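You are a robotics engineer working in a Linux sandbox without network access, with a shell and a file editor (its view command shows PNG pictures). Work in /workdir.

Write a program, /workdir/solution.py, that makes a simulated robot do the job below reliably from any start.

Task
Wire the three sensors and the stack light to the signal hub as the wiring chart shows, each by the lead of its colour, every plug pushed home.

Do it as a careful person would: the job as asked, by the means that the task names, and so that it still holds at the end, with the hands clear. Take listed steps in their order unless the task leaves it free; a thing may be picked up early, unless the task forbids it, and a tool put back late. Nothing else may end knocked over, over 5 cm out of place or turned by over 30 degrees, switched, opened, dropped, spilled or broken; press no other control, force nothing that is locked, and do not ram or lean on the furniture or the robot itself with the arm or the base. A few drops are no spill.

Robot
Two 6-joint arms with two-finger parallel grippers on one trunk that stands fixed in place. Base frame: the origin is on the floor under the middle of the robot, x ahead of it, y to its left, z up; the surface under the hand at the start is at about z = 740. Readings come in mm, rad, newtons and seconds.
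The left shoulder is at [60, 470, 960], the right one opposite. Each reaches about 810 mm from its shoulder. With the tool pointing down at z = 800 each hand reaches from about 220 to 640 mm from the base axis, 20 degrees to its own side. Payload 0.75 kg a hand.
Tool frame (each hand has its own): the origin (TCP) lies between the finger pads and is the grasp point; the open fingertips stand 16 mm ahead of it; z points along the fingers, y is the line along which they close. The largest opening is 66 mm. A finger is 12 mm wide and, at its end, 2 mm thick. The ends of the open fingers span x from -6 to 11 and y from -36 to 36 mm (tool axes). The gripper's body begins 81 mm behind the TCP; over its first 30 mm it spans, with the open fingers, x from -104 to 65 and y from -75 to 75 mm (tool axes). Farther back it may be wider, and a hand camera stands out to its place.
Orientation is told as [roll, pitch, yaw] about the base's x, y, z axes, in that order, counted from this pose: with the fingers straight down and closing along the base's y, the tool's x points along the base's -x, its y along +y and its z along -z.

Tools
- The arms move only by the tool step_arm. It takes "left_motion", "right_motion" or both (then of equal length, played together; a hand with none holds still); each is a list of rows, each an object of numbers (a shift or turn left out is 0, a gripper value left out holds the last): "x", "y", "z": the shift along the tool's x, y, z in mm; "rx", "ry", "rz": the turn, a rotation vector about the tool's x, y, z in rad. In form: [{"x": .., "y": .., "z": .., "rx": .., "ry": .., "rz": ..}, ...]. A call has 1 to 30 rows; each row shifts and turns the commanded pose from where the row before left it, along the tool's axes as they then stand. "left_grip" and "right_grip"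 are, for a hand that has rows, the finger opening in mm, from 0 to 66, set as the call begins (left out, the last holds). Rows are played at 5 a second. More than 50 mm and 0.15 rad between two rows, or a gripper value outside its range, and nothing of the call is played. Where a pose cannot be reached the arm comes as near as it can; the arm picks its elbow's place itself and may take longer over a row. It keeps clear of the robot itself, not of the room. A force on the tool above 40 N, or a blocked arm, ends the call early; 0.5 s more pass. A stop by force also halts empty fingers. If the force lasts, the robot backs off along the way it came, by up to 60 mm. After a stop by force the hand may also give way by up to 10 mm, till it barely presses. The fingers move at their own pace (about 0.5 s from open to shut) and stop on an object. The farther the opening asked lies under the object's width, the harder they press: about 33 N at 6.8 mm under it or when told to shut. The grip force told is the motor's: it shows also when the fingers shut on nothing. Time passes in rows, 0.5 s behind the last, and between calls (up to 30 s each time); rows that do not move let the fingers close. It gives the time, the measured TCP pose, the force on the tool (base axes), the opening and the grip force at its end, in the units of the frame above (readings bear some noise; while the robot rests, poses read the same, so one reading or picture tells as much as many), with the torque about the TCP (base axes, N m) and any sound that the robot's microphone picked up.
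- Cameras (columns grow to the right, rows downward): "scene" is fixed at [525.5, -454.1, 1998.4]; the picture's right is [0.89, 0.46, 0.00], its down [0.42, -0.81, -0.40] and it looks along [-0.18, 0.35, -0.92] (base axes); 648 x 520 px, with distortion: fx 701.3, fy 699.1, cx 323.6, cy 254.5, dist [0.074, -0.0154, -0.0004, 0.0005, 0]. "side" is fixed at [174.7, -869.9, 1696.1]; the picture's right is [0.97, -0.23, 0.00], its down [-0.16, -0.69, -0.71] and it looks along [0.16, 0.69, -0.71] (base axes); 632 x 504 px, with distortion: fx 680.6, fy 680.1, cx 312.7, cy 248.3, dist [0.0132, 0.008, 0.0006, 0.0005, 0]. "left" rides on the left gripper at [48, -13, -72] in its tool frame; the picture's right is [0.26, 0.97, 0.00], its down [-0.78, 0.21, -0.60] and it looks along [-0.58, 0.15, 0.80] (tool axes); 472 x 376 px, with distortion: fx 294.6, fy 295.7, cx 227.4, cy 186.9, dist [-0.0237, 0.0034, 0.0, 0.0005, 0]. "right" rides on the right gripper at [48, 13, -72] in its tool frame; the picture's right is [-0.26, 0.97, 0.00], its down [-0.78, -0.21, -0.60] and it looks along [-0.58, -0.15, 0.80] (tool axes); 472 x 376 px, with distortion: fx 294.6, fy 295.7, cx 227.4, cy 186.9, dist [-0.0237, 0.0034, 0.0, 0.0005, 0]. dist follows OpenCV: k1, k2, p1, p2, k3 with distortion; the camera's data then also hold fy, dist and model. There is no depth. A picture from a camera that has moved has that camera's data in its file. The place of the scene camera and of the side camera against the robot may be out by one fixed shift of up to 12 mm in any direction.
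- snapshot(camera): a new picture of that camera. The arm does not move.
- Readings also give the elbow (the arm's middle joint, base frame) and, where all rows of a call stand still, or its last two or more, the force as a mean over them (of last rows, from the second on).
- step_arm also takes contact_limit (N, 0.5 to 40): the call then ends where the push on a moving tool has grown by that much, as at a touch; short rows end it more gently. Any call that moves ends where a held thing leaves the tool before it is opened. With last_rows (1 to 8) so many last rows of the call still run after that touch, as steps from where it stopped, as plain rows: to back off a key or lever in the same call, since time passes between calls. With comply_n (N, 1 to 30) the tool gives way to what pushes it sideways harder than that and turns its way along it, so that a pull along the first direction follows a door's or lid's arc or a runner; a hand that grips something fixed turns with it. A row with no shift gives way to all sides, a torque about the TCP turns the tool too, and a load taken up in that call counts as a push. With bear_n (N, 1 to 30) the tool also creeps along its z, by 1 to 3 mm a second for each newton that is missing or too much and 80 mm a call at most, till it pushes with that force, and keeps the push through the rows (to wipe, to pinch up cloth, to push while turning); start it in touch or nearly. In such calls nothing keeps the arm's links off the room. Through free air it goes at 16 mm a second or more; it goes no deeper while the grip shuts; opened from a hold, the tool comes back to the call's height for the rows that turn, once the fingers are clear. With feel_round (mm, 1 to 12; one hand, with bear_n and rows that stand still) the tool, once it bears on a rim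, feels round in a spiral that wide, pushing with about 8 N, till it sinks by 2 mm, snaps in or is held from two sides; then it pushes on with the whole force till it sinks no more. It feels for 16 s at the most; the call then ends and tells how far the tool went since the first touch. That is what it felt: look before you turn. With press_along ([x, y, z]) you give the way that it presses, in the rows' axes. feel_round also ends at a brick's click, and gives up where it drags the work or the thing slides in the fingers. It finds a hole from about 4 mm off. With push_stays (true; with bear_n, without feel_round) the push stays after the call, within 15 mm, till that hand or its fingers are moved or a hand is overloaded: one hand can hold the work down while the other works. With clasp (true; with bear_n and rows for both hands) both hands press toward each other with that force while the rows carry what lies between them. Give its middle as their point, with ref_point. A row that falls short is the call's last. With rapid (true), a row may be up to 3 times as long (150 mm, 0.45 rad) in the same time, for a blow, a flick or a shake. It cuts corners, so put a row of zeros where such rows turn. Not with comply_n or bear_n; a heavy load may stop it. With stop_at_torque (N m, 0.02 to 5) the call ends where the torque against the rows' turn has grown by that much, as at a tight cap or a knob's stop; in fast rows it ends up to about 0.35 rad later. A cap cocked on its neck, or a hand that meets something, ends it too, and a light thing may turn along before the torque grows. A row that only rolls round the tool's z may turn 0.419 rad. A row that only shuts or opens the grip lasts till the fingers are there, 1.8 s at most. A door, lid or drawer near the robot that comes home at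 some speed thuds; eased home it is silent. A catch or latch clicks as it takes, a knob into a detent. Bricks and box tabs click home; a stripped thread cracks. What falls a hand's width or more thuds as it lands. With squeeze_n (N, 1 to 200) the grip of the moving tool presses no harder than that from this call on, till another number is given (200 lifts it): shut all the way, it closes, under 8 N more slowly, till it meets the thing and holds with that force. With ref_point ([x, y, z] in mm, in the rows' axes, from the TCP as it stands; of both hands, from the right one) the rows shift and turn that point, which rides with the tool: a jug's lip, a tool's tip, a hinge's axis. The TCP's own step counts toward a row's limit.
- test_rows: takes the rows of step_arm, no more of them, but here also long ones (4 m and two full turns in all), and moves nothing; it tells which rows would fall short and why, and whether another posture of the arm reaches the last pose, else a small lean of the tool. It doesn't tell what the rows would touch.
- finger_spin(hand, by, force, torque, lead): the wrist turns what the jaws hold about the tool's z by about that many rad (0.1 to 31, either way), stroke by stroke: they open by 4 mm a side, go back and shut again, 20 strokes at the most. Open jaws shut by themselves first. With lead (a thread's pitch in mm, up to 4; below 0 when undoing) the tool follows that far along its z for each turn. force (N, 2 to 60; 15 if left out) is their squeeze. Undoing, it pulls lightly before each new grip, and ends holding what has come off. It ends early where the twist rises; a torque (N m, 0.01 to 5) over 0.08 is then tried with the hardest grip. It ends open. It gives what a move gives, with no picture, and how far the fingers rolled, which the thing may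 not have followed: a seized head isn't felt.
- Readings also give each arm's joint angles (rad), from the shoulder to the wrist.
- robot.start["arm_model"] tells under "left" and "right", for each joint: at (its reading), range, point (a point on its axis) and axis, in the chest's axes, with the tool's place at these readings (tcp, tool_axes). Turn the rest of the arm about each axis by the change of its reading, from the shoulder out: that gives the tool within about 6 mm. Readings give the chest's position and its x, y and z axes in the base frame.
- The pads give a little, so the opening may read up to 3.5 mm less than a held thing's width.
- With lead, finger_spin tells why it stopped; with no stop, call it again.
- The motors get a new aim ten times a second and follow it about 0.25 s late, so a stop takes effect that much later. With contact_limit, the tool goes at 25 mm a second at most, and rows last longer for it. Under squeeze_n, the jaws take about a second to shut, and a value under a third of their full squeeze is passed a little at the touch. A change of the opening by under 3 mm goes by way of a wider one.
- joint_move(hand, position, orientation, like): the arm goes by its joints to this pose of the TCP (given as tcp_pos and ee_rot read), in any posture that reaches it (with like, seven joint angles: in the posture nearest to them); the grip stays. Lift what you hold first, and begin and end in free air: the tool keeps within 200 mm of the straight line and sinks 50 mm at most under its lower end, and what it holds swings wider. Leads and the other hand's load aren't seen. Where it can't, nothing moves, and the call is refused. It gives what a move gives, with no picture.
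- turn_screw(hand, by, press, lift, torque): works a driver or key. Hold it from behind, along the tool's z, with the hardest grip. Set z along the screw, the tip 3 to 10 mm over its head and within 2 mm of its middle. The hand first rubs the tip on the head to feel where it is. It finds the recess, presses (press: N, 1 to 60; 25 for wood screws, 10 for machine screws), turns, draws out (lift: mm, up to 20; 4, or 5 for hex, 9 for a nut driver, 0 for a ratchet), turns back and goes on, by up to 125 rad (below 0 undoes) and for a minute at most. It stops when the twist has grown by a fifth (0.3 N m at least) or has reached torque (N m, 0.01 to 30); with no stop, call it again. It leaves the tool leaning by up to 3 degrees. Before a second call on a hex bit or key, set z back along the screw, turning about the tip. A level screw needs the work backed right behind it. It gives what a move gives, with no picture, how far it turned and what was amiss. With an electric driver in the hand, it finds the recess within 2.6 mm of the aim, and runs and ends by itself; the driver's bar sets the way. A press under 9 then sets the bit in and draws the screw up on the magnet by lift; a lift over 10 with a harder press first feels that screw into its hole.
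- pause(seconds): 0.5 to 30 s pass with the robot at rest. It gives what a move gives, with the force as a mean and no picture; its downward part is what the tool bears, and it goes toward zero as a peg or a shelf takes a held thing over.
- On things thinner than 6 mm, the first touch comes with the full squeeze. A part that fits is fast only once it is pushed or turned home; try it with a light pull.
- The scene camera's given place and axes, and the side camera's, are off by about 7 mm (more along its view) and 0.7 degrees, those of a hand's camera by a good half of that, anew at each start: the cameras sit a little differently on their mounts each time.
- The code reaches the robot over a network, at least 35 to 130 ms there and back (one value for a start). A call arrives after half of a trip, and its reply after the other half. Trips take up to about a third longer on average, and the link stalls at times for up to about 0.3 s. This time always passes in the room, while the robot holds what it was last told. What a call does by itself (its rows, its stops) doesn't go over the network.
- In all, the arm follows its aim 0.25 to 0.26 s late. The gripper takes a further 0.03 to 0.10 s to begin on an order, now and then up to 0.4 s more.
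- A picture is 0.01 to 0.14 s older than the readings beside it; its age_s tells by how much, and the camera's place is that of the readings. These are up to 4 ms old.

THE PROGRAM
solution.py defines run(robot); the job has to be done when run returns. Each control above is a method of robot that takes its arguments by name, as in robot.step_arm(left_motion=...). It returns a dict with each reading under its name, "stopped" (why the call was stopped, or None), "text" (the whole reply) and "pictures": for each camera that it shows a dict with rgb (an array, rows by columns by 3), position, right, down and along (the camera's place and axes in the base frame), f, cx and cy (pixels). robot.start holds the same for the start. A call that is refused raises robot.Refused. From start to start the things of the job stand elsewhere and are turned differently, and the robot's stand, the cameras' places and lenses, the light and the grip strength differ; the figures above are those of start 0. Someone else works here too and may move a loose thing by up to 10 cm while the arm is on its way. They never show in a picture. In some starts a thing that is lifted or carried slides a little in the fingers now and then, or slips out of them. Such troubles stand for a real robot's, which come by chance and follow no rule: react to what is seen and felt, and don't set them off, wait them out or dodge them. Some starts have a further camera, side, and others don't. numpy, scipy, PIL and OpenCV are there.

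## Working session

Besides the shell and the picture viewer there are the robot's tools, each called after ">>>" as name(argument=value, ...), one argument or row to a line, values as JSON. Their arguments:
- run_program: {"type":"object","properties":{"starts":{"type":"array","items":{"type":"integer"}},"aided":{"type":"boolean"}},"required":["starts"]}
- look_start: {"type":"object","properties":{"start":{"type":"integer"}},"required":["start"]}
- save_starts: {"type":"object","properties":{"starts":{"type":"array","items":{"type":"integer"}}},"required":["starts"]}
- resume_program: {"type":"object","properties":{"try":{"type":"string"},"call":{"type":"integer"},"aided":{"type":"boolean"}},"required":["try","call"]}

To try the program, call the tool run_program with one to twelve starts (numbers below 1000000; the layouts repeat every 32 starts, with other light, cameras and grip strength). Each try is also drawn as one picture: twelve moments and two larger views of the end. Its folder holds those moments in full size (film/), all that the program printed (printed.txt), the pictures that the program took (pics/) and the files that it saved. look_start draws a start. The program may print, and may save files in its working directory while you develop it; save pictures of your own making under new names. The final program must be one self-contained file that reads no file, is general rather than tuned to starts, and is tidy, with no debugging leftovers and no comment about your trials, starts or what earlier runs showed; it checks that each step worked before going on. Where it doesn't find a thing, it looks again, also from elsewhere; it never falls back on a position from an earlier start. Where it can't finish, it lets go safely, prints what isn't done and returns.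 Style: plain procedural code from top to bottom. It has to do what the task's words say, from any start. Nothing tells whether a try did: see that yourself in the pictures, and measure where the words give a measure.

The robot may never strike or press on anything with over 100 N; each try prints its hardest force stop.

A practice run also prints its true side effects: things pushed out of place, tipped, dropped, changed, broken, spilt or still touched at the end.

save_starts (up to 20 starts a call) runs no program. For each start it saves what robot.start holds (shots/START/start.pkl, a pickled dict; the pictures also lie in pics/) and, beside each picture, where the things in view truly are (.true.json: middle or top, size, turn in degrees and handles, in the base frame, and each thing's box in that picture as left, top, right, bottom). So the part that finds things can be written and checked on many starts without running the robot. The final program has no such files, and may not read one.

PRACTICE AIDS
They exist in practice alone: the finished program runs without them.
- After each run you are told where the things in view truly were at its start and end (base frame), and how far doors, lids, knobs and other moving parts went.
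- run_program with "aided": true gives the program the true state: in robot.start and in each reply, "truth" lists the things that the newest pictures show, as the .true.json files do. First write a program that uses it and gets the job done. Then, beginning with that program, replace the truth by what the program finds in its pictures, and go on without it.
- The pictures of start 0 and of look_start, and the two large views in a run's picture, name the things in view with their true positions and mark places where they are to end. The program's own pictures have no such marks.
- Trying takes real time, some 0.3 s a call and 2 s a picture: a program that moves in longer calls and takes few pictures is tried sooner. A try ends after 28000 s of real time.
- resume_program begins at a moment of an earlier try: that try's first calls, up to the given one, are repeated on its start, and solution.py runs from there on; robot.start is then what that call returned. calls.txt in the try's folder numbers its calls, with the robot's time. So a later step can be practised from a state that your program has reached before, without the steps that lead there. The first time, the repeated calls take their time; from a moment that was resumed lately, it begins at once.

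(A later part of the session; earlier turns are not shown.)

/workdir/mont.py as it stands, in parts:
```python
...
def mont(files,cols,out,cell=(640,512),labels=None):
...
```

View /workdir/v/a.png

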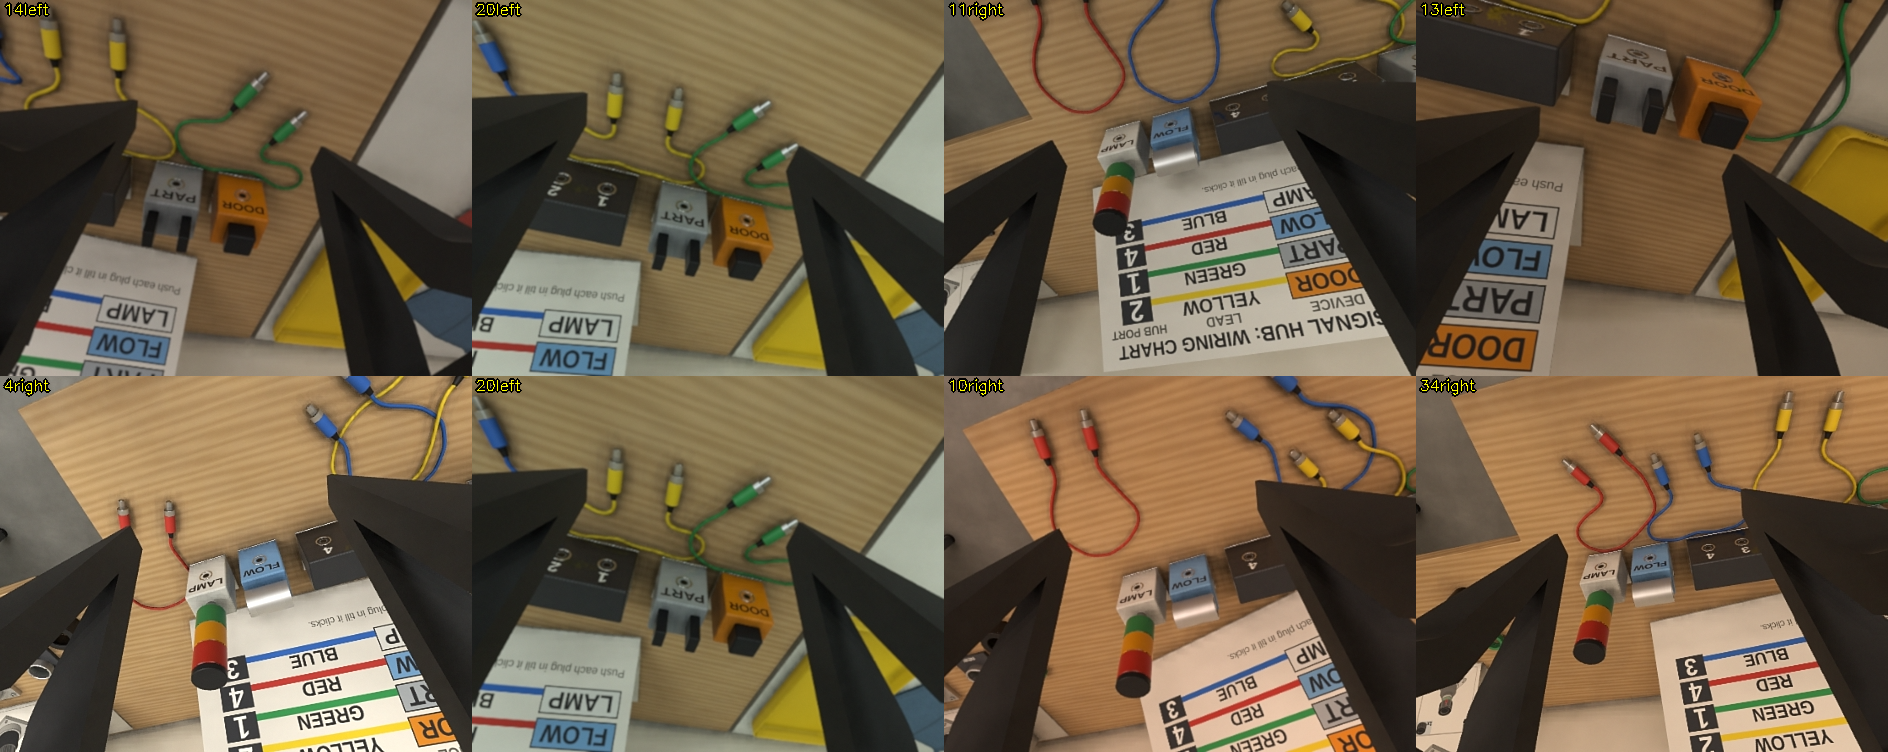

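```bash
cd /workdir; ls; ls src dev runs; cat src/10_motion.py
```

```text
ba0.pkl
ba0.py
cam.py
dev
kin.py
mont.py
pics
runs
shots
solution.py
src
start0
t_cal.py
t_fing.py
v
dev:
e1.py
e2.py
e3.py
e4.py
lib0.py
lib1.py
rec.py
tmpmask.py

runs:
003_start0
004_start0
005_start0
005_start1
006_start0
006_start1
006_start2
006_start3
006_start4
006_start5

src:
10_motion.py
20_calib.py
"""Wire three sensors and a stack light to the signal hub, as the wiring chart shows.

Lengths are in mm. A hand's pose is [x, y, z, yaw, tilt, roll] with the angles in degrees: yaw is the heading of a
held plug, tilt leans the fingertips that way, and roll turns the hand about that heading.
"""
import cv2
import numpy as np
from scipy import ndimage, sparse
from scipy.optimize import least_squares
from scipy.sparse.linalg import spsolve
from scipy.spatial.transform import Rotation

HANDS = ("left", "right")
SIDE = {"left": 1, "right": -1}
TABLE = 740.0
UP = np.array([0.0, 0.0, 1.0])
TOOL_DOWN = np.diag([-1.0, 1.0, -1.0])
JOINTS = [0, 1, 3, 4, 5, 6]
FRICTION = np.array([2.5, 20.0, 9.0, 3.7, 4.5, 4.5]) * 1e-3     # how far each joint trails its command, rad

arms = {}       # per hand: kinematic model, calibration, last readings and last command


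# ---------------------------------------------------------------- kinematics

def unit(v):
    return v / np.maximum(np.linalg.norm(v, axis=-1, keepdims=True), 1e-12)


def turn(vector):
    return cv2.Rodrigues(np.asarray(vector, float))[0]


def turn_of(matrix):
    return Rotation.from_matrix(matrix).as_rotvec()


def wrap(degrees):
    return (degrees + 180) % 360 - 180


def heading(degrees):
    return np.array([np.cos(np.radians(degrees)), np.sin(np.radians(degrees)), 0.0])


def tool_axes(pose):
    yaw, tilt, roll = np.radians(pose[3:])
    return turn([0, 0, yaw]) @ turn([roll, 0, 0]) @ turn([0, -tilt, 0]) @ TOOL_DOWN


def forward(hand, q):
    """The tool's place and axes, and each joint's axis and point, at joint angles q."""
    arm = arms[hand]
    axes, shift, joint_axes, joint_points = np.eye(3), np.zeros(3), [], []
    for axis, point, angle in zip(arm["axis"], arm["point"], q - arm["at"]):
        joint_axes.append(axes @ axis)
        joint_points.append(axes @ point + shift)
        step = turn(axis * angle)
        shift = shift + axes @ (point - step @ point)
        axes = axes @ step
    return axes @ arm["tcp"] + shift, axes @ arm["tool"], np.array(joint_axes), np.array(joint_points)


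def inverse(hand, place, axes, q):
    """Joint angles near q for a tool place and axes, or None where the arm does not reach."""
    for _ in range(40):
        now, now_axes, joint_axes, joint_points = forward(hand, q)
        error = np.r_[place - now, 200 * cv2.Rodrigues(axes @ now_axes.T)[0].ravel()]
        if np.abs(error).max() < 0.02:
            return q
        jacobian = np.c_[np.cross(joint_axes, now - joint_points), 200 * joint_axes].T
        step = np.linalg.solve(jacobian.T @ jacobian + 4 * np.eye(6), jacobian.T @ error)
        q = q + step * min(1, 0.4 / np.abs(step).max())
    return None


def joints_for(hand, pose, near=None):
    """The joint readings at which the hand truly has this pose, or None if it is out of range."""
    arm = arms[hand]
    if near is None:
        reach = pose[:3] - arm["point"][1]
        swing = -SIDE[hand] * np.arctan2(reach[1], reach[0])
        near = np.array([swing, 0.4, 1.6, 0, 1.1, swing + SIDE[hand] * np.radians(pose[3])])
    q = inverse(hand, np.asarray(pose[:3], float), tool_axes(pose), near + arm["offset"])
    if q is None:
        return None
    q = q - arm["offset"]
    return q if np.all(q > arm["range"][:, 0] + 0.04) and np.all(q < arm["range"][:, 1] - 0.04) else None


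def tool_now(hand):
    """The true place and axes of the tool."""
    return forward(hand, arms[hand]["q"] + arms[hand]["offset"])[:2]


def pose_now(hand):
    place, axes = tool_now(hand)
    yaw, roll, pitch = Rotation.from_matrix(axes @ TOOL_DOWN).as_euler("ZXY", degrees=True)
    q = arms[hand]["q"]
    about = SIDE[hand] * np.degrees(q[5] + q[3] * np.cos(q[4]) - q[0])
    return np.r_[place, about + wrap(yaw - about), -pitch, roll]


def take_readings(reply):
    for hand, arm in arms.items():
        axes = Rotation.from_euler("xyz", reply[hand + "_ee_rot"]).as_matrix() @ TOOL_DOWN
        rough = np.array(reply[hand + "_joint angles"])[JOINTS]
        fine = inverse(hand, np.array(reply[hand + "_tcp_pos"]), axes, rough)
        arm["q"] = fine if fine is not None and np.abs(fine - rough).max() < 0.01 else rough
        arm["gap"] = reply[hand + "_finger_gap"]
        arm["force"] = np.array(reply[hand + "_ft_force"])


def set_up_arms(start):
    chest, chest_axes = np.array(start["chest position"]), np.array(start["chest axes"]).T
    for hand in HANDS:
        model = start["arm_model"][hand]
        arms[hand] = {
            "at": np.array(model["at"])[JOINTS], "range": np.array(model["range"])[JOINTS],
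            "axis": unit(np.array(model["axis"])[JOINTS] @ chest_axes.T),
            "point": np.array(model["point"])[JOINTS] @ chest_axes.T + chest,
            "tcp": chest_axes @ model["tcp"] + chest,
            "tool": turn(turn_of(chest_axes @ np.array(model["tool_axes"]).T)),
            "offset": np.zeros(6), "mount_error": np.zeros(6), "lag": np.array([-FRICTION, FRICTION])}
    take_readings(start)
    for hand, arm in arms.items():
        place, axes = forward(hand, arm["q"])[:2]
        picture = start["pictures"][hand]
        arm["mount"] = axes.T @ (picture["position"] - place), axes.T @ picture_axes(picture)
        arm["command"] = arm["q"].copy()


# ---------------------------------------------------------------- moving

def play(robot, hand, commands, grip=None, **options):
    """Send a run of joint commands as rows. Returns the last reply."""
    arm = arms[hand]
    steps = [arm["command"]]
    for q in commands:
        before, after = forward(hand, steps[-1]), forward(hand, q)
        size = max(np.linalg.norm(after[0] - before[0]) / 45, np.linalg.norm(turn_of(before[1].T @ after[1])) / 0.135)
        steps += list(np.linspace(steps[-1], q, int(size) + 2)[1:])
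    if grip is not None:
        options[hand + "_grip"] = float(grip)
    for first in range(0, len(steps) - 1, 30):
        frames = [forward(hand, q)[:2] for q in steps[first:first + 31]]
        rows = [dict(zip(("x", "y", "z", "rx", "ry", "rz"), map(float, [*(a.T @ (end - p)), *turn_of(a.T @ b)])))
                for (p, a), (end, b) in zip(frames, frames[1:])]
        reply = robot.step_arm(**{hand + "_motion": rows}, **options)
        take_readings(reply)
        arm["command"] = steps[first + len(rows)]
        if reply["stopped"]:
            break
    return reply


def with_lag(hand, path):
    """Commands that lead each joint by its friction lag, so that the arm follows the joint path."""
    arm = arms[hand]
    at, lead, commands = arm["q"].copy(), np.clip(arm["command"] - arm["q"], *arm["lag"]), []
    for q in path:
        moving = np.abs(q - at) > 0.0006
        lead = np.where(moving, np.where(q > at, arm["lag"][1], arm["lag"][0]), lead)
        at = np.where(moving, q, at)
        commands.append(at + lead)
    return commands


def joint_path(hand, poses, step=35):
    """Joint readings along straight stretches through the poses, or None if one is out of range."""
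    here, q, path = pose_now(hand), arms[hand]["q"], []
    for pose in poses:
        change = np.asarray(pose, float) - here
        count = int(max(np.linalg.norm(change[:3]) / step, np.linalg.norm(change[3:]) / (step / 5))) + 1
        for share in np.arange(1, count + 1) / count:
            q = joints_for(hand, here + share * change, q)
            if q is None:
                return None
            path.append(q)
        here = here + change
    return path


def move(robot, hand, *poses, grip=None, step=35, **options):
    """Go through the poses. Returns the reply, or None if they are out of range."""
    path = joint_path(hand, poses, step)
    if path is None:
        return None
    commands = with_lag(hand, path)
    return play(robot, hand, commands + commands[-1:], grip, **options)


def settle(robot, hand, pose, within=0.7, tries=4):
    """Bring the hand to a pose in free air, learning the joints' lag on the way. Returns how far off it ends."""
    arm = arms[hand]
    for _ in range(tries):
        target = joints_for(hand, pose, arm["q"])
        if target is None or np.linalg.norm(tool_now(hand)[0] - pose[:3]) < within and np.abs(target - arm["q"]).max() < 0.008:
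            break
        before = arm["q"]
        commands = with_lag(hand, joint_path(hand, [pose], 12) or [target])
        if play(robot, hand, commands + commands[-1:])["stopped"]:
            break
        lag = arm["command"] - arm["q"]
        for j in np.flatnonzero(np.abs(target - before) > 0.0006):
            way = int(target[j] > before[j])
            short = (target[j] - arm["q"][j]) * (2 * way - 1) > 0
            if short or abs(arm["q"][j] - before[j]) > 0.001:
                arm["lag"][way, j] += np.clip(target[j] - arm["q"][j], -0.01, 0.01) * 0.8
        arm["lag"][1] = np.maximum(arm["lag"][1], arm["lag"][0] + 0.5 * FRICTION)
    return np.linalg.norm(tool_now(hand)[0] - pose[:3])


def set_grip(robot, hand, opening, rows=3, **options):
    return play(robot, hand, [arms[hand]["command"]] * rows, opening, **options)


# ---------------------------------------------------------------- cameras

def picture_axes(picture):
    return turn(turn_of(np.array([picture["right"], picture["down"], picture["along"]]).T))


def look(robot, camera):
    """A new picture, undistorted, with the joint readings that belong to it."""
    return as_view(camera, robot.snapshot(camera=camera)["pictures"][camera])


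def as_view(camera, picture):
    lens = np.array([[picture["f"], 0, picture["cx"]], [0, picture.get("fy", picture["f"]), picture["cy"]], [0, 0, 1]])
    height, width = picture["rgb"].shape[:2]
    maps = cv2.initUndistortRectifyMap(lens, np.array(picture.get("dist", np.zeros(5)), float), None, lens,
                                       (width, height), cv2.CV_32FC1)
    view = {"camera": camera, "lens": lens, "place": np.array(picture["position"], float), "axes": picture_axes(picture),
            "rgb": cv2.remap(np.ascontiguousarray(picture["rgb"]), *maps, cv2.INTER_CUBIC, borderMode=cv2.BORDER_REPLICATE)}
    if camera in arms:
        arm = arms[camera]
        axes = view["axes"] @ arm["mount"][1].T
        q = inverse(camera, view["place"] - axes @ arm["mount"][0], axes, arm["q"])
        view.update(q=arm["q"] if q is None else q, gap=arm["gap"])
        place_view(view)
    return view


def true_mount(hand, error=None):
    """The hand camera's place and axes in the tool frame."""
    error = arms[hand]["mount_error"] if error is None else error
    return arms[hand]["mount"][0] + error[:3], turn(error[3:]) @ arms[hand]["mount"][1]


def place_view(view):
    hand = view["camera"]
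    place, axes = forward(hand, view["q"] + arms[hand]["offset"])[:2]
    mount = true_mount(hand)
    view.update(tool=(place, axes), place=place + axes @ mount[0], axes=axes @ mount[1])


def project(view, points):
    local = (np.asarray(points, float) - view["place"]) @ view["axes"]
    pixels = local[..., :2] / np.maximum(local[..., 2:], 1e-3)
    return pixels * np.diag(view["lens"])[:2] + view["lens"][:2, 2]


def rays(view, pixels):
    flat = (np.asarray(pixels, float) - view["lens"][:2, 2]) / np.diag(view["lens"])[:2]
    return unit(np.concatenate([flat, np.ones_like(flat[..., :1])], -1) @ view["axes"].T)


def sample(image, pixels, outside=0.0):
    """Image values at the pixels, interpolated."""
    flat = np.clip(pixels, -1e4, 1e4).reshape(-1, 2).astype(np.float32)
    padded = np.resize(flat, (-(-len(flat) // 1024) * 1024, 2)).reshape(-1, 1024, 2)
    values = cv2.remap(np.asarray(image, np.float32), padded, None, cv2.INTER_LINEAR, borderValue=(outside,) * 3)
    return values.reshape(-1, *image.shape[2:])[:len(flat)].reshape(pixels.shape[:-1] + image.shape[2:])
```

```bash
cd /workdir; cat src/20_calib.py; echo ------; cat dev/rec.py; echo ------; cat dev/e4.py; echo -----; cat dev/tmpmask.py; echo -----; cat t_cal.py; echo ----; cat t_fing.py; echo ----; cat mont.py; echo ----; cat cam.py
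```

```text
# ---------------------------------------------------------------- calibration

def features(view):
    """SIFT points and descriptors of a view, clear of the fingers."""
    if "features" not in view:
        grey = cv2.cvtColor(view["rgb"], cv2.COLOR_RGB2GRAY)
        free = cv2.erode(in_sight(view).astype(np.uint8), np.ones((15, 15)))
        points, codes = cv2.SIFT_create(700, contrastThreshold=0.012).detectAndCompute(grey, free)
        codes = np.zeros((0, 128), np.float32) if codes is None else np.sqrt(codes / codes.sum(1, keepdims=True))
        view["features"] = np.array([p.pt for p in points]).reshape(-1, 2) - 0.25, codes
    return view["features"]


def matches(one, other):
    """Index pairs of features that two views share and that agree with one camera motion."""
    (pixels_a, codes_a), (pixels_b, codes_b) = features(one), features(other)
    if min(len(pixels_a), len(pixels_b)) < 12:
        return []
    pairs = np.array([(m.queryIdx, m.trainIdx) for m, second in cv2.BFMatcher().knnMatch(codes_a, codes_b, k=2)
                      if m.distance < 0.75 * second.distance], int).reshape(-1, 2)
    along = one["place"] + np.geomspace(80, 800, 30)[:, None, None] * rays(one, pixels_a[pairs[:, 0]])
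    agreement = (unit(along - other["place"]) * rays(other, pixels_b[pairs[:, 1]])).sum(-1).max(0, initial=0)
    pairs = pairs[agreement > np.cos(np.radians(6 if one["camera"] == other["camera"] else 14))]
    if len(pairs) < 12:
        return []
    flat_a, flat_b = ((p - v["lens"][:2, 2]) / np.diag(v["lens"])[:2]
                      for p, v in ((pixels_a[pairs[:, 0]], one), (pixels_b[pairs[:, 1]], other)))
    inliers = cv2.findEssentialMat(flat_a, flat_b, np.eye(3), cv2.RANSAC, 0.999, 1 / 300)[1]
    return pairs[inliers.ravel() > 0] if inliers is not None and inliers.sum() >= 10 else []


def crossing(origins, directions):
    """The point nearest to some rays."""
    across = np.eye(3) - directions[:, :, None] * directions[:, None, :]
    return np.linalg.solve(across.sum(0) + 1e-9 * np.eye(3), np.einsum("nij,nj->i", across, origins))


def feature_tracks(views):
    """Points seen in three views or more: their rough places, and rows of (view, point, column, row)."""
    parent = {}

    def root(key):
        while parent.setdefault(key, key) != key:
            key = parent[key]
        return key

    for i, one in enumerate(views):
        for j, other in enumerate(views[:i]):
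            for a, b in matches(one, other):
                parent[root((i, a))] = root((j, b))
    tracks = {}
    for key in list(parent):
        tracks.setdefault(root(key), []).append(key)
    points, seen = [], []
    for track in tracks.values():
        if len(track) >= 3 and len({i for i, _ in track}) == len(track):
            pixels = [features(views[i])[0][k] for i, k in track]
            origins = np.array([views[i]["place"] for i, _ in track])
            directions = np.array([rays(views[i], pixel) for (i, _), pixel in zip(track, pixels)])
            point = crossing(origins, directions)
            if TABLE - 80 < point[2] < TABLE + 320 and point[0] < 950 and ((point - origins) * directions).sum(1).min() > 70:
                seen += [(i, len(points), *pixel) for (i, _), pixel in zip(track, pixels)]
                points.append(point)
    return np.array(points).reshape(-1, 3), np.array(seen).reshape(-1, 4)


def calibrate(views):
    """Find both arms' joint offsets and camera mounts by bundle adjustment. Returns good sightings per hand."""
    points, seen = feature_tracks(views)
    which, track, pixels = seen[:, 0].astype(int), seen[:, 1].astype(int), seen[:, 2:]
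    count, shared = len(views), 12 * len(HANDS)
    spread = np.r_[np.tile([0.012, 0.015, 0.02, 0.04, 0.04, 0.04, 3, 3, 3, 0.005, 0.005, 0.005], len(HANDS)),
                   np.tile([0.4, 0.4, 0.4, 0.001, 0.001, 0.001], count)]
    values = np.r_[np.ravel([np.r_[arms[h]["offset"], arms[h]["mount_error"]] for h in HANDS]), np.zeros(6 * count)]
    focal, centre = (np.array([part(v["lens"]) for v in views])[which] for part in (lambda m: np.diag(m)[:2], lambda m: m[:2, 2]))
    miss = np.zeros(0)
    for tolerance in np.repeat([30, 10, 4, 1.5, 0.7], [3, 3, 3, 4, 5]) if len(seen) else []:
        places, axes, chain = np.zeros((count, 3)), np.zeros((count, 3, 3)), np.zeros((count, 6, len(values)))
        for i, view in enumerate(views):
            first, own = 12 * HANDS.index(view["camera"]), shared + 6 * i
            tcp, tool, joint_axes, joint_points = forward(view["camera"], view["q"] + values[first:first + 6])
            mount = true_mount(view["camera"], values[first + 6:first + 12])
            places[i] = tcp + tool @ mount[0] + values[own:own + 3]
            axes[i] = turn(values[own + 3:own + 6]) @ tool @ mount[1]
            chain[i, :, first:first + 6] = np.c_[np.cross(joint_axes, places[i] - joint_points), joint_axes].T
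            chain[i, :, first + 6:first + 12] = np.kron(np.eye(2), tool)
            chain[i, :, own:own + 6] = np.eye(6)
        arm_to = points[track] - places[which]
        local = np.einsum("ni,nij->nj", arm_to, axes[which])
        depth = np.maximum(local[:, 2:], 30)
        error = local[:, :2] / depth * focal + centre - pixels
        by_point = (axes[which][:, :, :2] - axes[which][:, :, 2:] * (local[:, :2] / depth)[:, None]).transpose(0, 2, 1)
        by_point = by_point * (focal / depth)[:, :, None]
        by_camera = np.concatenate([-by_point, np.cross(by_point, arm_to[:, None])], 2)
        blocks = [sparse.bsr_matrix((block, index, np.arange(len(seen) + 1)), (2 * len(seen), width)).tocsr()
                  for block, index, width in ((by_camera, which, 6 * count), (by_point, track, points.size))]
        jacobian = sparse.hstack([blocks[0] @ sparse.csr_matrix(chain.reshape(6 * count, -1)), blocks[1]]).tocsr()
        miss = np.linalg.norm(error, axis=1)
        weight = np.repeat(1 / (1 + (miss / tolerance) ** 2), 2) / (0.5 * max(tolerance, 1)) ** 2
        normal = jacobian.T @ sparse.diags(weight) @ jacobian + sparse.diags(np.r_[spread ** -2, np.full(points.size, 1e-4)])
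        step = spsolve(normal.tocsc(), jacobian.T @ (weight * error.ravel()) + np.r_[values / spread ** 2, np.zeros(points.size)])
        values, points = values - step[:len(values)], points - step[len(values):].reshape(-1, 3)
    for k, hand in enumerate(HANDS):
        arms[hand]["offset"], arms[hand]["mount_error"] = values[12 * k:12 * k + 6], values[12 * k + 6:12 * k + 12]
    for view in views:
        place_view(view)
    calibrate.dbg = values, points, miss, which
    return {hand: int(sum(views[i]["camera"] == hand for i in which[miss < 1])) for hand in HANDS}

------

# ---- development only
import pickle as _pk, time as _tm
np.set_printoptions(precision=2,suppress=True,linewidth=170)
_LOG=[]
class _Rec:
    def __init__(s,r): s.r=r; s.start=r.start; s.Refused=r.Refused; _LOG.append(('start',{},r.start))
    def __getattr__(s,n):
        def f(**k):
            out=getattr(s.r,n)(**k)
            o=dict(out)
            if 'pictures' in o: o['pictures']={c:{**p,'rgb':cv2.imencode('.png',np.ascontiguousarray(p['rgb']))[1]} for c,p in o['pictures'].items()}
            _LOG.append((n,k,o)); return out
        return f
_run=run
def run(robot):
    try: _run(_Rec(robot))
    finally: _pk.dump(_LOG,open('rec.pkl','wb'))
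------
def run(robot):
    set_up_arms(robot.start)
    V=[]
    def go(h,c,**k):
        r=move(robot,h,np.array(c,float),**k)
        if r is None: print('no reach',h,c);return
        print(h,c,pose_now(h)-c,r['stopped'])
    park={h:[200,SIDE[h]*430,1030,0,0,0] for h in HANDS}
    go('left',park['left'])
    for h in('right','left'):
        s=SIDE[h]
        for c in [[270,0,1020,0,0,0],[270,150,1020,0,0,0],[270,300,1020,0,0,0],[300,300,940,20,15,0],[300,180,940,-15,25,0],[300,50,940,10,30,0],[310,-40,920,-10,5,0],[310,80,880,0,20,25],[310,200,880,0,10,-25],[320,260,880,30,30,0],[330,300,960,70,10,0],[330,100,980,130,0,0],[330,100,980,-60,0,0]]:
            c=np.array(c,float)*[1,s,1,-s,1,s]
            go(h,c); V.append(look(robot,h))
        go(h,np.array([250,200,1000,0,0,0])*[1,s,1,1,1,1])
        for g in (40,15,0,66):
            set_grip(robot,h,g,4);V.append(look(robot,h))
        go(h,park[h])
    if GRIPPER:
        go('right',[300,-150,900,0,0,0])
        go('left',[300,200,950,-90,50,0]);V.append(look(robot,'left'))
        go('right',[300,-150,900,90,0,0]);V.append(look(robot,'left'))
        set_grip(robot,'right',15,4);V.append(look(robot,'left'))
        go('right',[300,-150,900,-90,0,0]);V.append(look(robot,'left'))
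        go('right',[300,-150,900,0,0,0]);V.append(look(robot,'left'))
    _pk.dump((arms,V),open('V.pkl','wb'))
GRIPPER=True
-----
def in_sight(view):
    m=np.ones(view['rgb'].shape[:2],np.uint8)
    P=[np.array([[0,210],[145,135],[165,180],[130,376],[0,376]]),np.array([[472,100],[305,90],[305,150],[430,376],[472,376]])]
    for p in P:
        if view['camera']=='left':p=p*[-1,1]+[455,0];p[p[:,0]==455,0]=472
        cv2.fillPoly(m,[p.astype(np.int32)],0)
    return m>0
-----
import pickle,time,sys
exec(open('src/10_motion.py').read()+open('src/20_calib.py').read()+open('dev/tmpmask.py').read())
np.set_printoptions(precision=2,suppress=True,linewidth=170)
for s in range(6):
    A,V=pickle.load(open(f'runs/006_start{s}/V.pkl','rb'));arms.update(A)
    W=V[:13]+V[17:30]
    t=time.time();n=calibrate(W);v,pts,miss,wh=calibrate.dbg
    d=v[24:].reshape(-1,6);tb=pts[(pts[:,0]<400)&(abs(pts[:,2]-742)<10)]
    print(s,n,'%.1fs'%(time.time()-t),'med %.2f'%np.median(miss),'dev',d[:,:3].std(),np.degrees(d[:,3:].std()),'table',np.median(tb[:,2]),len(tb))
    for h in HANDS:print('   ',h,np.degrees(arms[h]['offset']),true_mount(h)[0],np.degrees(arms[h]['mount_error'][3:]))
    for x in V:place_view(x)
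    pickle.dump((arms,V),open(f'v/cal{s}.pkl','wb'))
----
import pickle,time,sys
exec(open('src/10_motion.py').read()+open('src/20_calib.py').read())
np.set_printoptions(precision=2,suppress=True,linewidth=170)
D=[]
for s in range(6):
    A,V=pickle.load(open(f'v/cal{s}.pkl','rb'));arms.update(A)
    for h,o in(('right',0),('left',17)):
        p,R=true_mount(h);ims=[(66.,np.sqrt(np.mean([v['rgb'].mean(2) for v in V[o:o+13]],0)))]+[(V[o+k]['gap'],np.sqrt(V[o+k]['rgb'].mean(2))) for k in(13,14)]
        D.append((s,h,p,R,V[o]['lens'],ims))
# shape: Ax,Ay,Az,Bx,By,Bz,Cx,Cy(z=-40),Ex,Ey,Ez(outer tip),Dx,Dy(z=-25)
sh=np.array([5.4,1,20,-4.6,1,20,-26,6,5.4,2.5,20,16,20.])
def segs(sh,g):
    A,B,C,E,Dd=sh[0:3],sh[3:6],np.r_[sh[6:8],-40],sh[8:11],np.r_[sh[11:13],-25]
    o=[]
    for s in(-1,1):
        f=lambda P:np.array([P[0],s*(P[1]+g/2),P[2]])
        o+=[(f(A),f(B),s,5),(f(B),f(C),s,16),(f(Dd),f(E),s,16)]
    return o
def pts(sh,m,d,g):
    cam={'place':d[2]+m[:3],'axes':turn(m[3:])@d[3],'lens':d[4]};P=[];N=[]
    for a,b,s,n in segs(sh,g):
        t=np.linspace(.2 if n<6 else .08,.8 if n<6 else .92,n)[:,None];u=project(cam,a+t*(b-a));e=project(cam,np.array([a,b]));e=unit(e[1]-e[0]);P.append(u);N.append(np.tile(np.array([e[1],-e[0]])*-s,(n,1)))
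    return np.vstack(P),np.vstack(N)
M=np.zeros((12,6))
for rng in(12,8,5,3,2,2):
    obs=[]
    for k,d in enumerate(D):
        for g,im in d[5]:
            P,N=pts(sh,M[k],d,g);t=np.arange(-rng-2,rng+2.01,.25)
            pr=sample(ndimage.gaussian_filter(im,.7),P[:,None]+t[:,None]*N[:,None],np.nan);gr=pr[:,8:]-pr[:,:-8];gr=np.nan_to_num(gr);i=gr.argmax(1);ok=gr.max(1)>1.0
            obs.append((k,g,P+t[4:-4][i][:,None]*N,ok))
    def res(v):
        m=v[13:].reshape(12,6);o=[]
        for k,g,Q,ok in obs:
            P,N=pts(v[:13],m[k],D[k],g);o.append((((P-Q)*N).sum(1))[ok])
        return np.r_[np.concatenate(o),(m/[2,2,2,.003,.003,.003]).ravel()*.7,(v[8]-v[0]),v[10]-v[2],v[5]-v[2]]
    r=least_squares(res,np.r_[sh,M.ravel()],loss='cauchy',f_scale=max(.5,rng/4),x_scale='jac',max_nfev=8);sh=r.x[:13];M=r.x[13:].reshape(12,6)
    print(rng,np.median(abs(r.fun)),sh)
for d,m in zip(D,M):print(d[0],d[1],m[:3],np.degrees(m[3:]))
out=[]
for k in(0,3,4,7):
  for g,im in D[k][5][::2]:
    z=cv2.cvtColor(cv2.resize((im*16).clip(0,255).astype(np.uint8),None,fx=2,fy=2),cv2.COLOR_GRAY2BGR)
    for p in pts(sh,M[k],D[k],g)[0]:cv2.circle(z,tuple(np.round(p*2+.5).astype(int)),2,(0,0,255),-1)
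    out.append(z)
from mont import mont
mont(out,4,'v/a.png',cell=(472,376))
----
import sys,cv2,numpy as np
def mont(files,cols,out,cell=(640,512),labels=None):
    ims=[]
    for i,f in enumerate(files):
        im=cv2.imread(f) if isinstance(f,str) else f
        s=min(cell[0]/im.shape[1],cell[1]/im.shape[0])
        im=cv2.resize(im,None,fx=s,fy=s,interpolation=cv2.INTER_AREA if s<1 else cv2.INTER_CUBIC)
        c=np.zeros((cell[1],cell[0],3),np.uint8); h,w=min(im.shape[0],cell[1]),min(im.shape[1],cell[0]); c[:h,:w]=im[:h,:w]
        t=labels[i] if labels else (f[-28:] if isinstance(f,str) else str(i))
        cv2.putText(c,t,(3,14),0,0.5,(0,0,0),3);cv2.putText(c,t,(3,14),0,0.5,(0,255,255),1)
        ims.append(c)
    while len(ims)%cols: ims.append(np.zeros_like(ims[0]))
    cv2.imwrite(out,np.vstack([np.hstack(ims[i:i+cols]) for i in range(0,len(ims),cols)]))
if __name__=='__main__':
    mont(sys.argv[3:],int(sys.argv[2]),sys.argv[1])
----
import numpy as np, cv2, pickle, json
from scipy.spatial.transform import Rotation as Rot
np.set_printoptions(precision=2,suppress=True,linewidth=160)
def axes(p):
    A=np.array([p['right'],p['down'],p['along']],float).T
    u,s,v=np.linalg.svd(A); return u@v
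def proj(p,X,C=None,A=None):
    C=p['position'] if C is None else C; A=axes(p) if A is None else A
    Y=(np.asarray(X,float)-C)@A; x=Y[...,0]/Y[...,2]; y=Y[...,1]/Y[...,2]
    k1,k2,p1,p2,k3=p['dist']; r=x*x+y*y; g=1+k1*r+k2*r*r+k3*r**3
    return np.stack([p['f']*(x*g+2*p1*x*y+p2*(r+2*x*x))+p['cx'],p['fy']*(y*g+p1*(r+2*y*y)+2*p2*x*y)+p['cy']],-1)
def rays(p,uv,A=None):
    K=np.array([[p['f'],0,p['cx']],[0,p['fy'],p['cy']],[0,0,1]])
    n=cv2.undistortPoints(np.asarray(uv,float).reshape(-1,1,2),K,np.array(p['dist'],float)).reshape(-1,2)
    return np.c_[n,np.ones(len(n))]@(axes(p) if A is None else A).T
def on_z(p,uv,z):
    d=rays(p,uv); return p['position']+d*((z-p['position'][2])/d[:,2:])
def start(s): return pickle.load(open(f'shots/{s}/start.pkl','rb'))
def truth(s,c='scene'): return json.load(open(f'shots/{s}/pics/000_{c}.true.json'))['things']
def grid(p,O,U,V,ur,vr,res,C=None,A=None):
    u=np.arange(ur[0],ur[1],res*np.sign(ur[1]-ur[0]));v=np.arange(vr[0],vr[1],res*np.sign(vr[1]-vr[0]))
    X=np.array(O)+u[None,:,None]*np.array(U)+v[:,None,None]*np.array(V)
    m=proj(p,X,C,A).astype(np.float32)
    return cv2.remap(p['rgb'],m[...,0],m[...,1],cv2.INTER_CUBIC)[:,:,::-1].copy()
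def zoom(im,x0,y0,x1,y1,s,step=20):
    z=cv2.resize(im[y0:y1,x0:x1],None,fx=s,fy=s,interpolation=cv2.INTER_CUBIC)
    for x in range(-(-x0//step)*step,x1,step):
        X=int((x-x0+.5)*s);cv2.line(z,(X,0),(X,8),(0,255,255));cv2.putText(z,str(x),(X-12,22),0,.4,(0,255,255))
    for y in range(-(-y0//step)*step,y1,step):
        Y=int((y-y0+.5)*s);cv2.line(z,(0,Y),(8,Y),(0,255,255));cv2.putText(z,str(y),(10,Y+4),0,.4,(0,255,255))
    return z
```

View /workdir/start0/pics/000_scene.png

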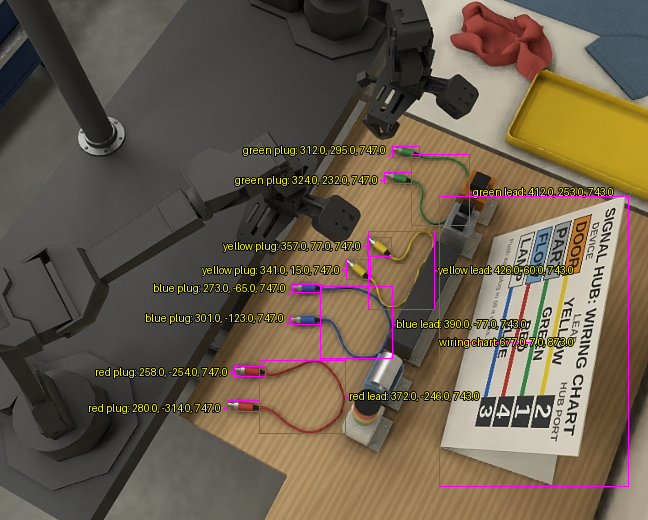

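```bash
cd /workdir; cat > t_show.py <<'E'
import pickle,sys
from mont import mont
A,V=pickle.load(open(f'v/cal{sys.argv[1]}.pkl','rb'))
mont([v['rgb'][:,:,::-1] for v in V[:12]],4,'v/a.png',cell=(472,376))
E
python t_show.py 1; cat runs/006_start1/printed.txt | head -50; ls runs/006_start1
```

```text
left [200, 430, 1030, 0, 0, 0] [-2.6   2.   -0.5  -0.07  0.8  -0.97] None
right [ 270.   -0. 1020.    0.    0.   -0.] [-0.6   0.6  -5.   -0.17 -0.11 -0.86] None
right [ 270. -150. 1020.    0.    0.   -0.] [-1.2  -0.1  -1.8   0.11  0.   -0.57] None
right [ 270. -300. 1020.    0.    0.   -0.] [-2.4   0.7   1.    0.    0.17  0.29] None
right [ 300. -300.  940.   20.   15.   -0.] [-1.   -3.   -4.2   0.1  -0.62 -0.28] None
right [ 300. -180.  940.  -15.   25.   -0.] [-0.8  -0.5  -2.   -0.03  0.33 -0.52] None
right [300. -50. 940.  10.  30.  -0.] [-0.9  -1.   -4.   -0.15  0.31 -0.79] None
right [310.  40. 920. -10.   5.  -0.] [ 1.   -0.8  -5.8   0.02  0.21 -0.74] None
right [310. -80. 880.   0.  20. -25.] [ 0.1  -1.3  -7.3   0.47 -0.19 -1.21] None
right [ 310. -200.  880.    0.   10.   25.] [-1.6  -1.3   0.8  -0.03  0.05 -0.13] None
right [ 320. -260.  880.   30.   30.   -0.] [-0.   -0.7   1.2  -0.09 -0.03  0.2 ] None
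right [ 330. -300.  960.   70.   10.   -0.] [ 0.6  -0.6  -2.6   0.24 -0.32  0.28] None
right [ 330. -100.  980.  130.    0.   -0.] [ 1.5  -0.6  -4.1   0.   -0.52  0.4 ] None
right [ 330. -100.  980.  -60.    0.   -0.] [ 1.4   0.7   0.9  -0.22  0.4   0.17] None
right [ 250 -200 1000    0    0    0] [-1.6  -0.1  -0.4   0.   -0.11 -0.17] None
right [200, -430, 1030, 0, 0, 0] [-1.5  -0.1  -1.1  -0.11  0.52  0.63] None
left [ 270.    0. 1020.   -0.    0.    0.] [ 0.3  -0.6  -2.2   0.12  0.34  0.52] None
left [ 270.  150. 1020.   -0.    0.    0.] [-0.   0.   1.7 -0.  -0.  -0.4] None
left [ 270.  300. 1020.   -0.    0.    0.] [-1.6   1.2   2.4  -0.17  0.29 -0.46] None
left [300. 300. 940. -20.  15.   0.] [-2.3   0.9  -2.8  -0.1  -0.22 -0.39] None
left [300. 180. 940.  15.  25.   0.] [-2.3  -0.   -2.6   0.08  0.04  0.16] None
left [300.  50. 940. -10.  30.   0.] [-1.5   1.6  -3.5   0.2   0.03  0.69] None
left [310. -40. 920.  10.   5.   0.] [-0.3   0.3  -3.9   0.07  0.33  0.51] None
left [310.  80. 880.  -0.  20.  25.] [-0.9   0.4  -2.4  -0.25 -0.21  0.33] None
left [310. 200. 880.  -0.  10. -25.] [-0.7  -0.4   2.1  -0.39  0.11 -0.55] None
left [320. 260. 880. -30.  30.   0.] [-0.4  -1.2   2.9   0.12  0.48 -0.35] None
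left [330. 300. 960. -70.  10.   0.] [-1.6   1.3  -1.5  -0.17  0.2  -0.56] None
left [ 330.  100.  980. -130.    0.    0.] [-1.7  -0.1  -3.2  -0.   -0.11 -0.11] None
left [330. 100. 980.  60.   0.   0.] [ 0.7   0.2  -2.9  -0.01  0.4   0.29] None
left [ 250  200 1000    0    0    0] [-2.1  -0.5   1.7  -0.12  0.34 -0.52] None
left [200, 430, 1030, 0, 0, 0] [-3.    1.8   1.9  -0.02  1.09 -1.03] None
right [300, -150, 900, 0, 0, 0] [ 1.5  -1.3  -2.   -0.    0.17 -0.52] None
left [300, 200, 950, -90, 50, 0] [-1.7  -0.7   0.8  -0.09  0.42 -0.26] None
right [300, -150, 900, 90, 0, 0] [-1.5  -1.6  -3.7   0.18 -0.52  0.4 ] None
right [300, -150, 900, -90, 0, 0] [ 1.6  -0.2  -1.8   0.5   0.52 -0.11] None
right [300, -150, 900, 0, 0, 0] [-1.   -1.9  -2.4  -0.11 -0.23 -0.69] None
V.pkl
calls.txt
film
film.png
pics
printed.txt
rec.pkl
solution.py
```

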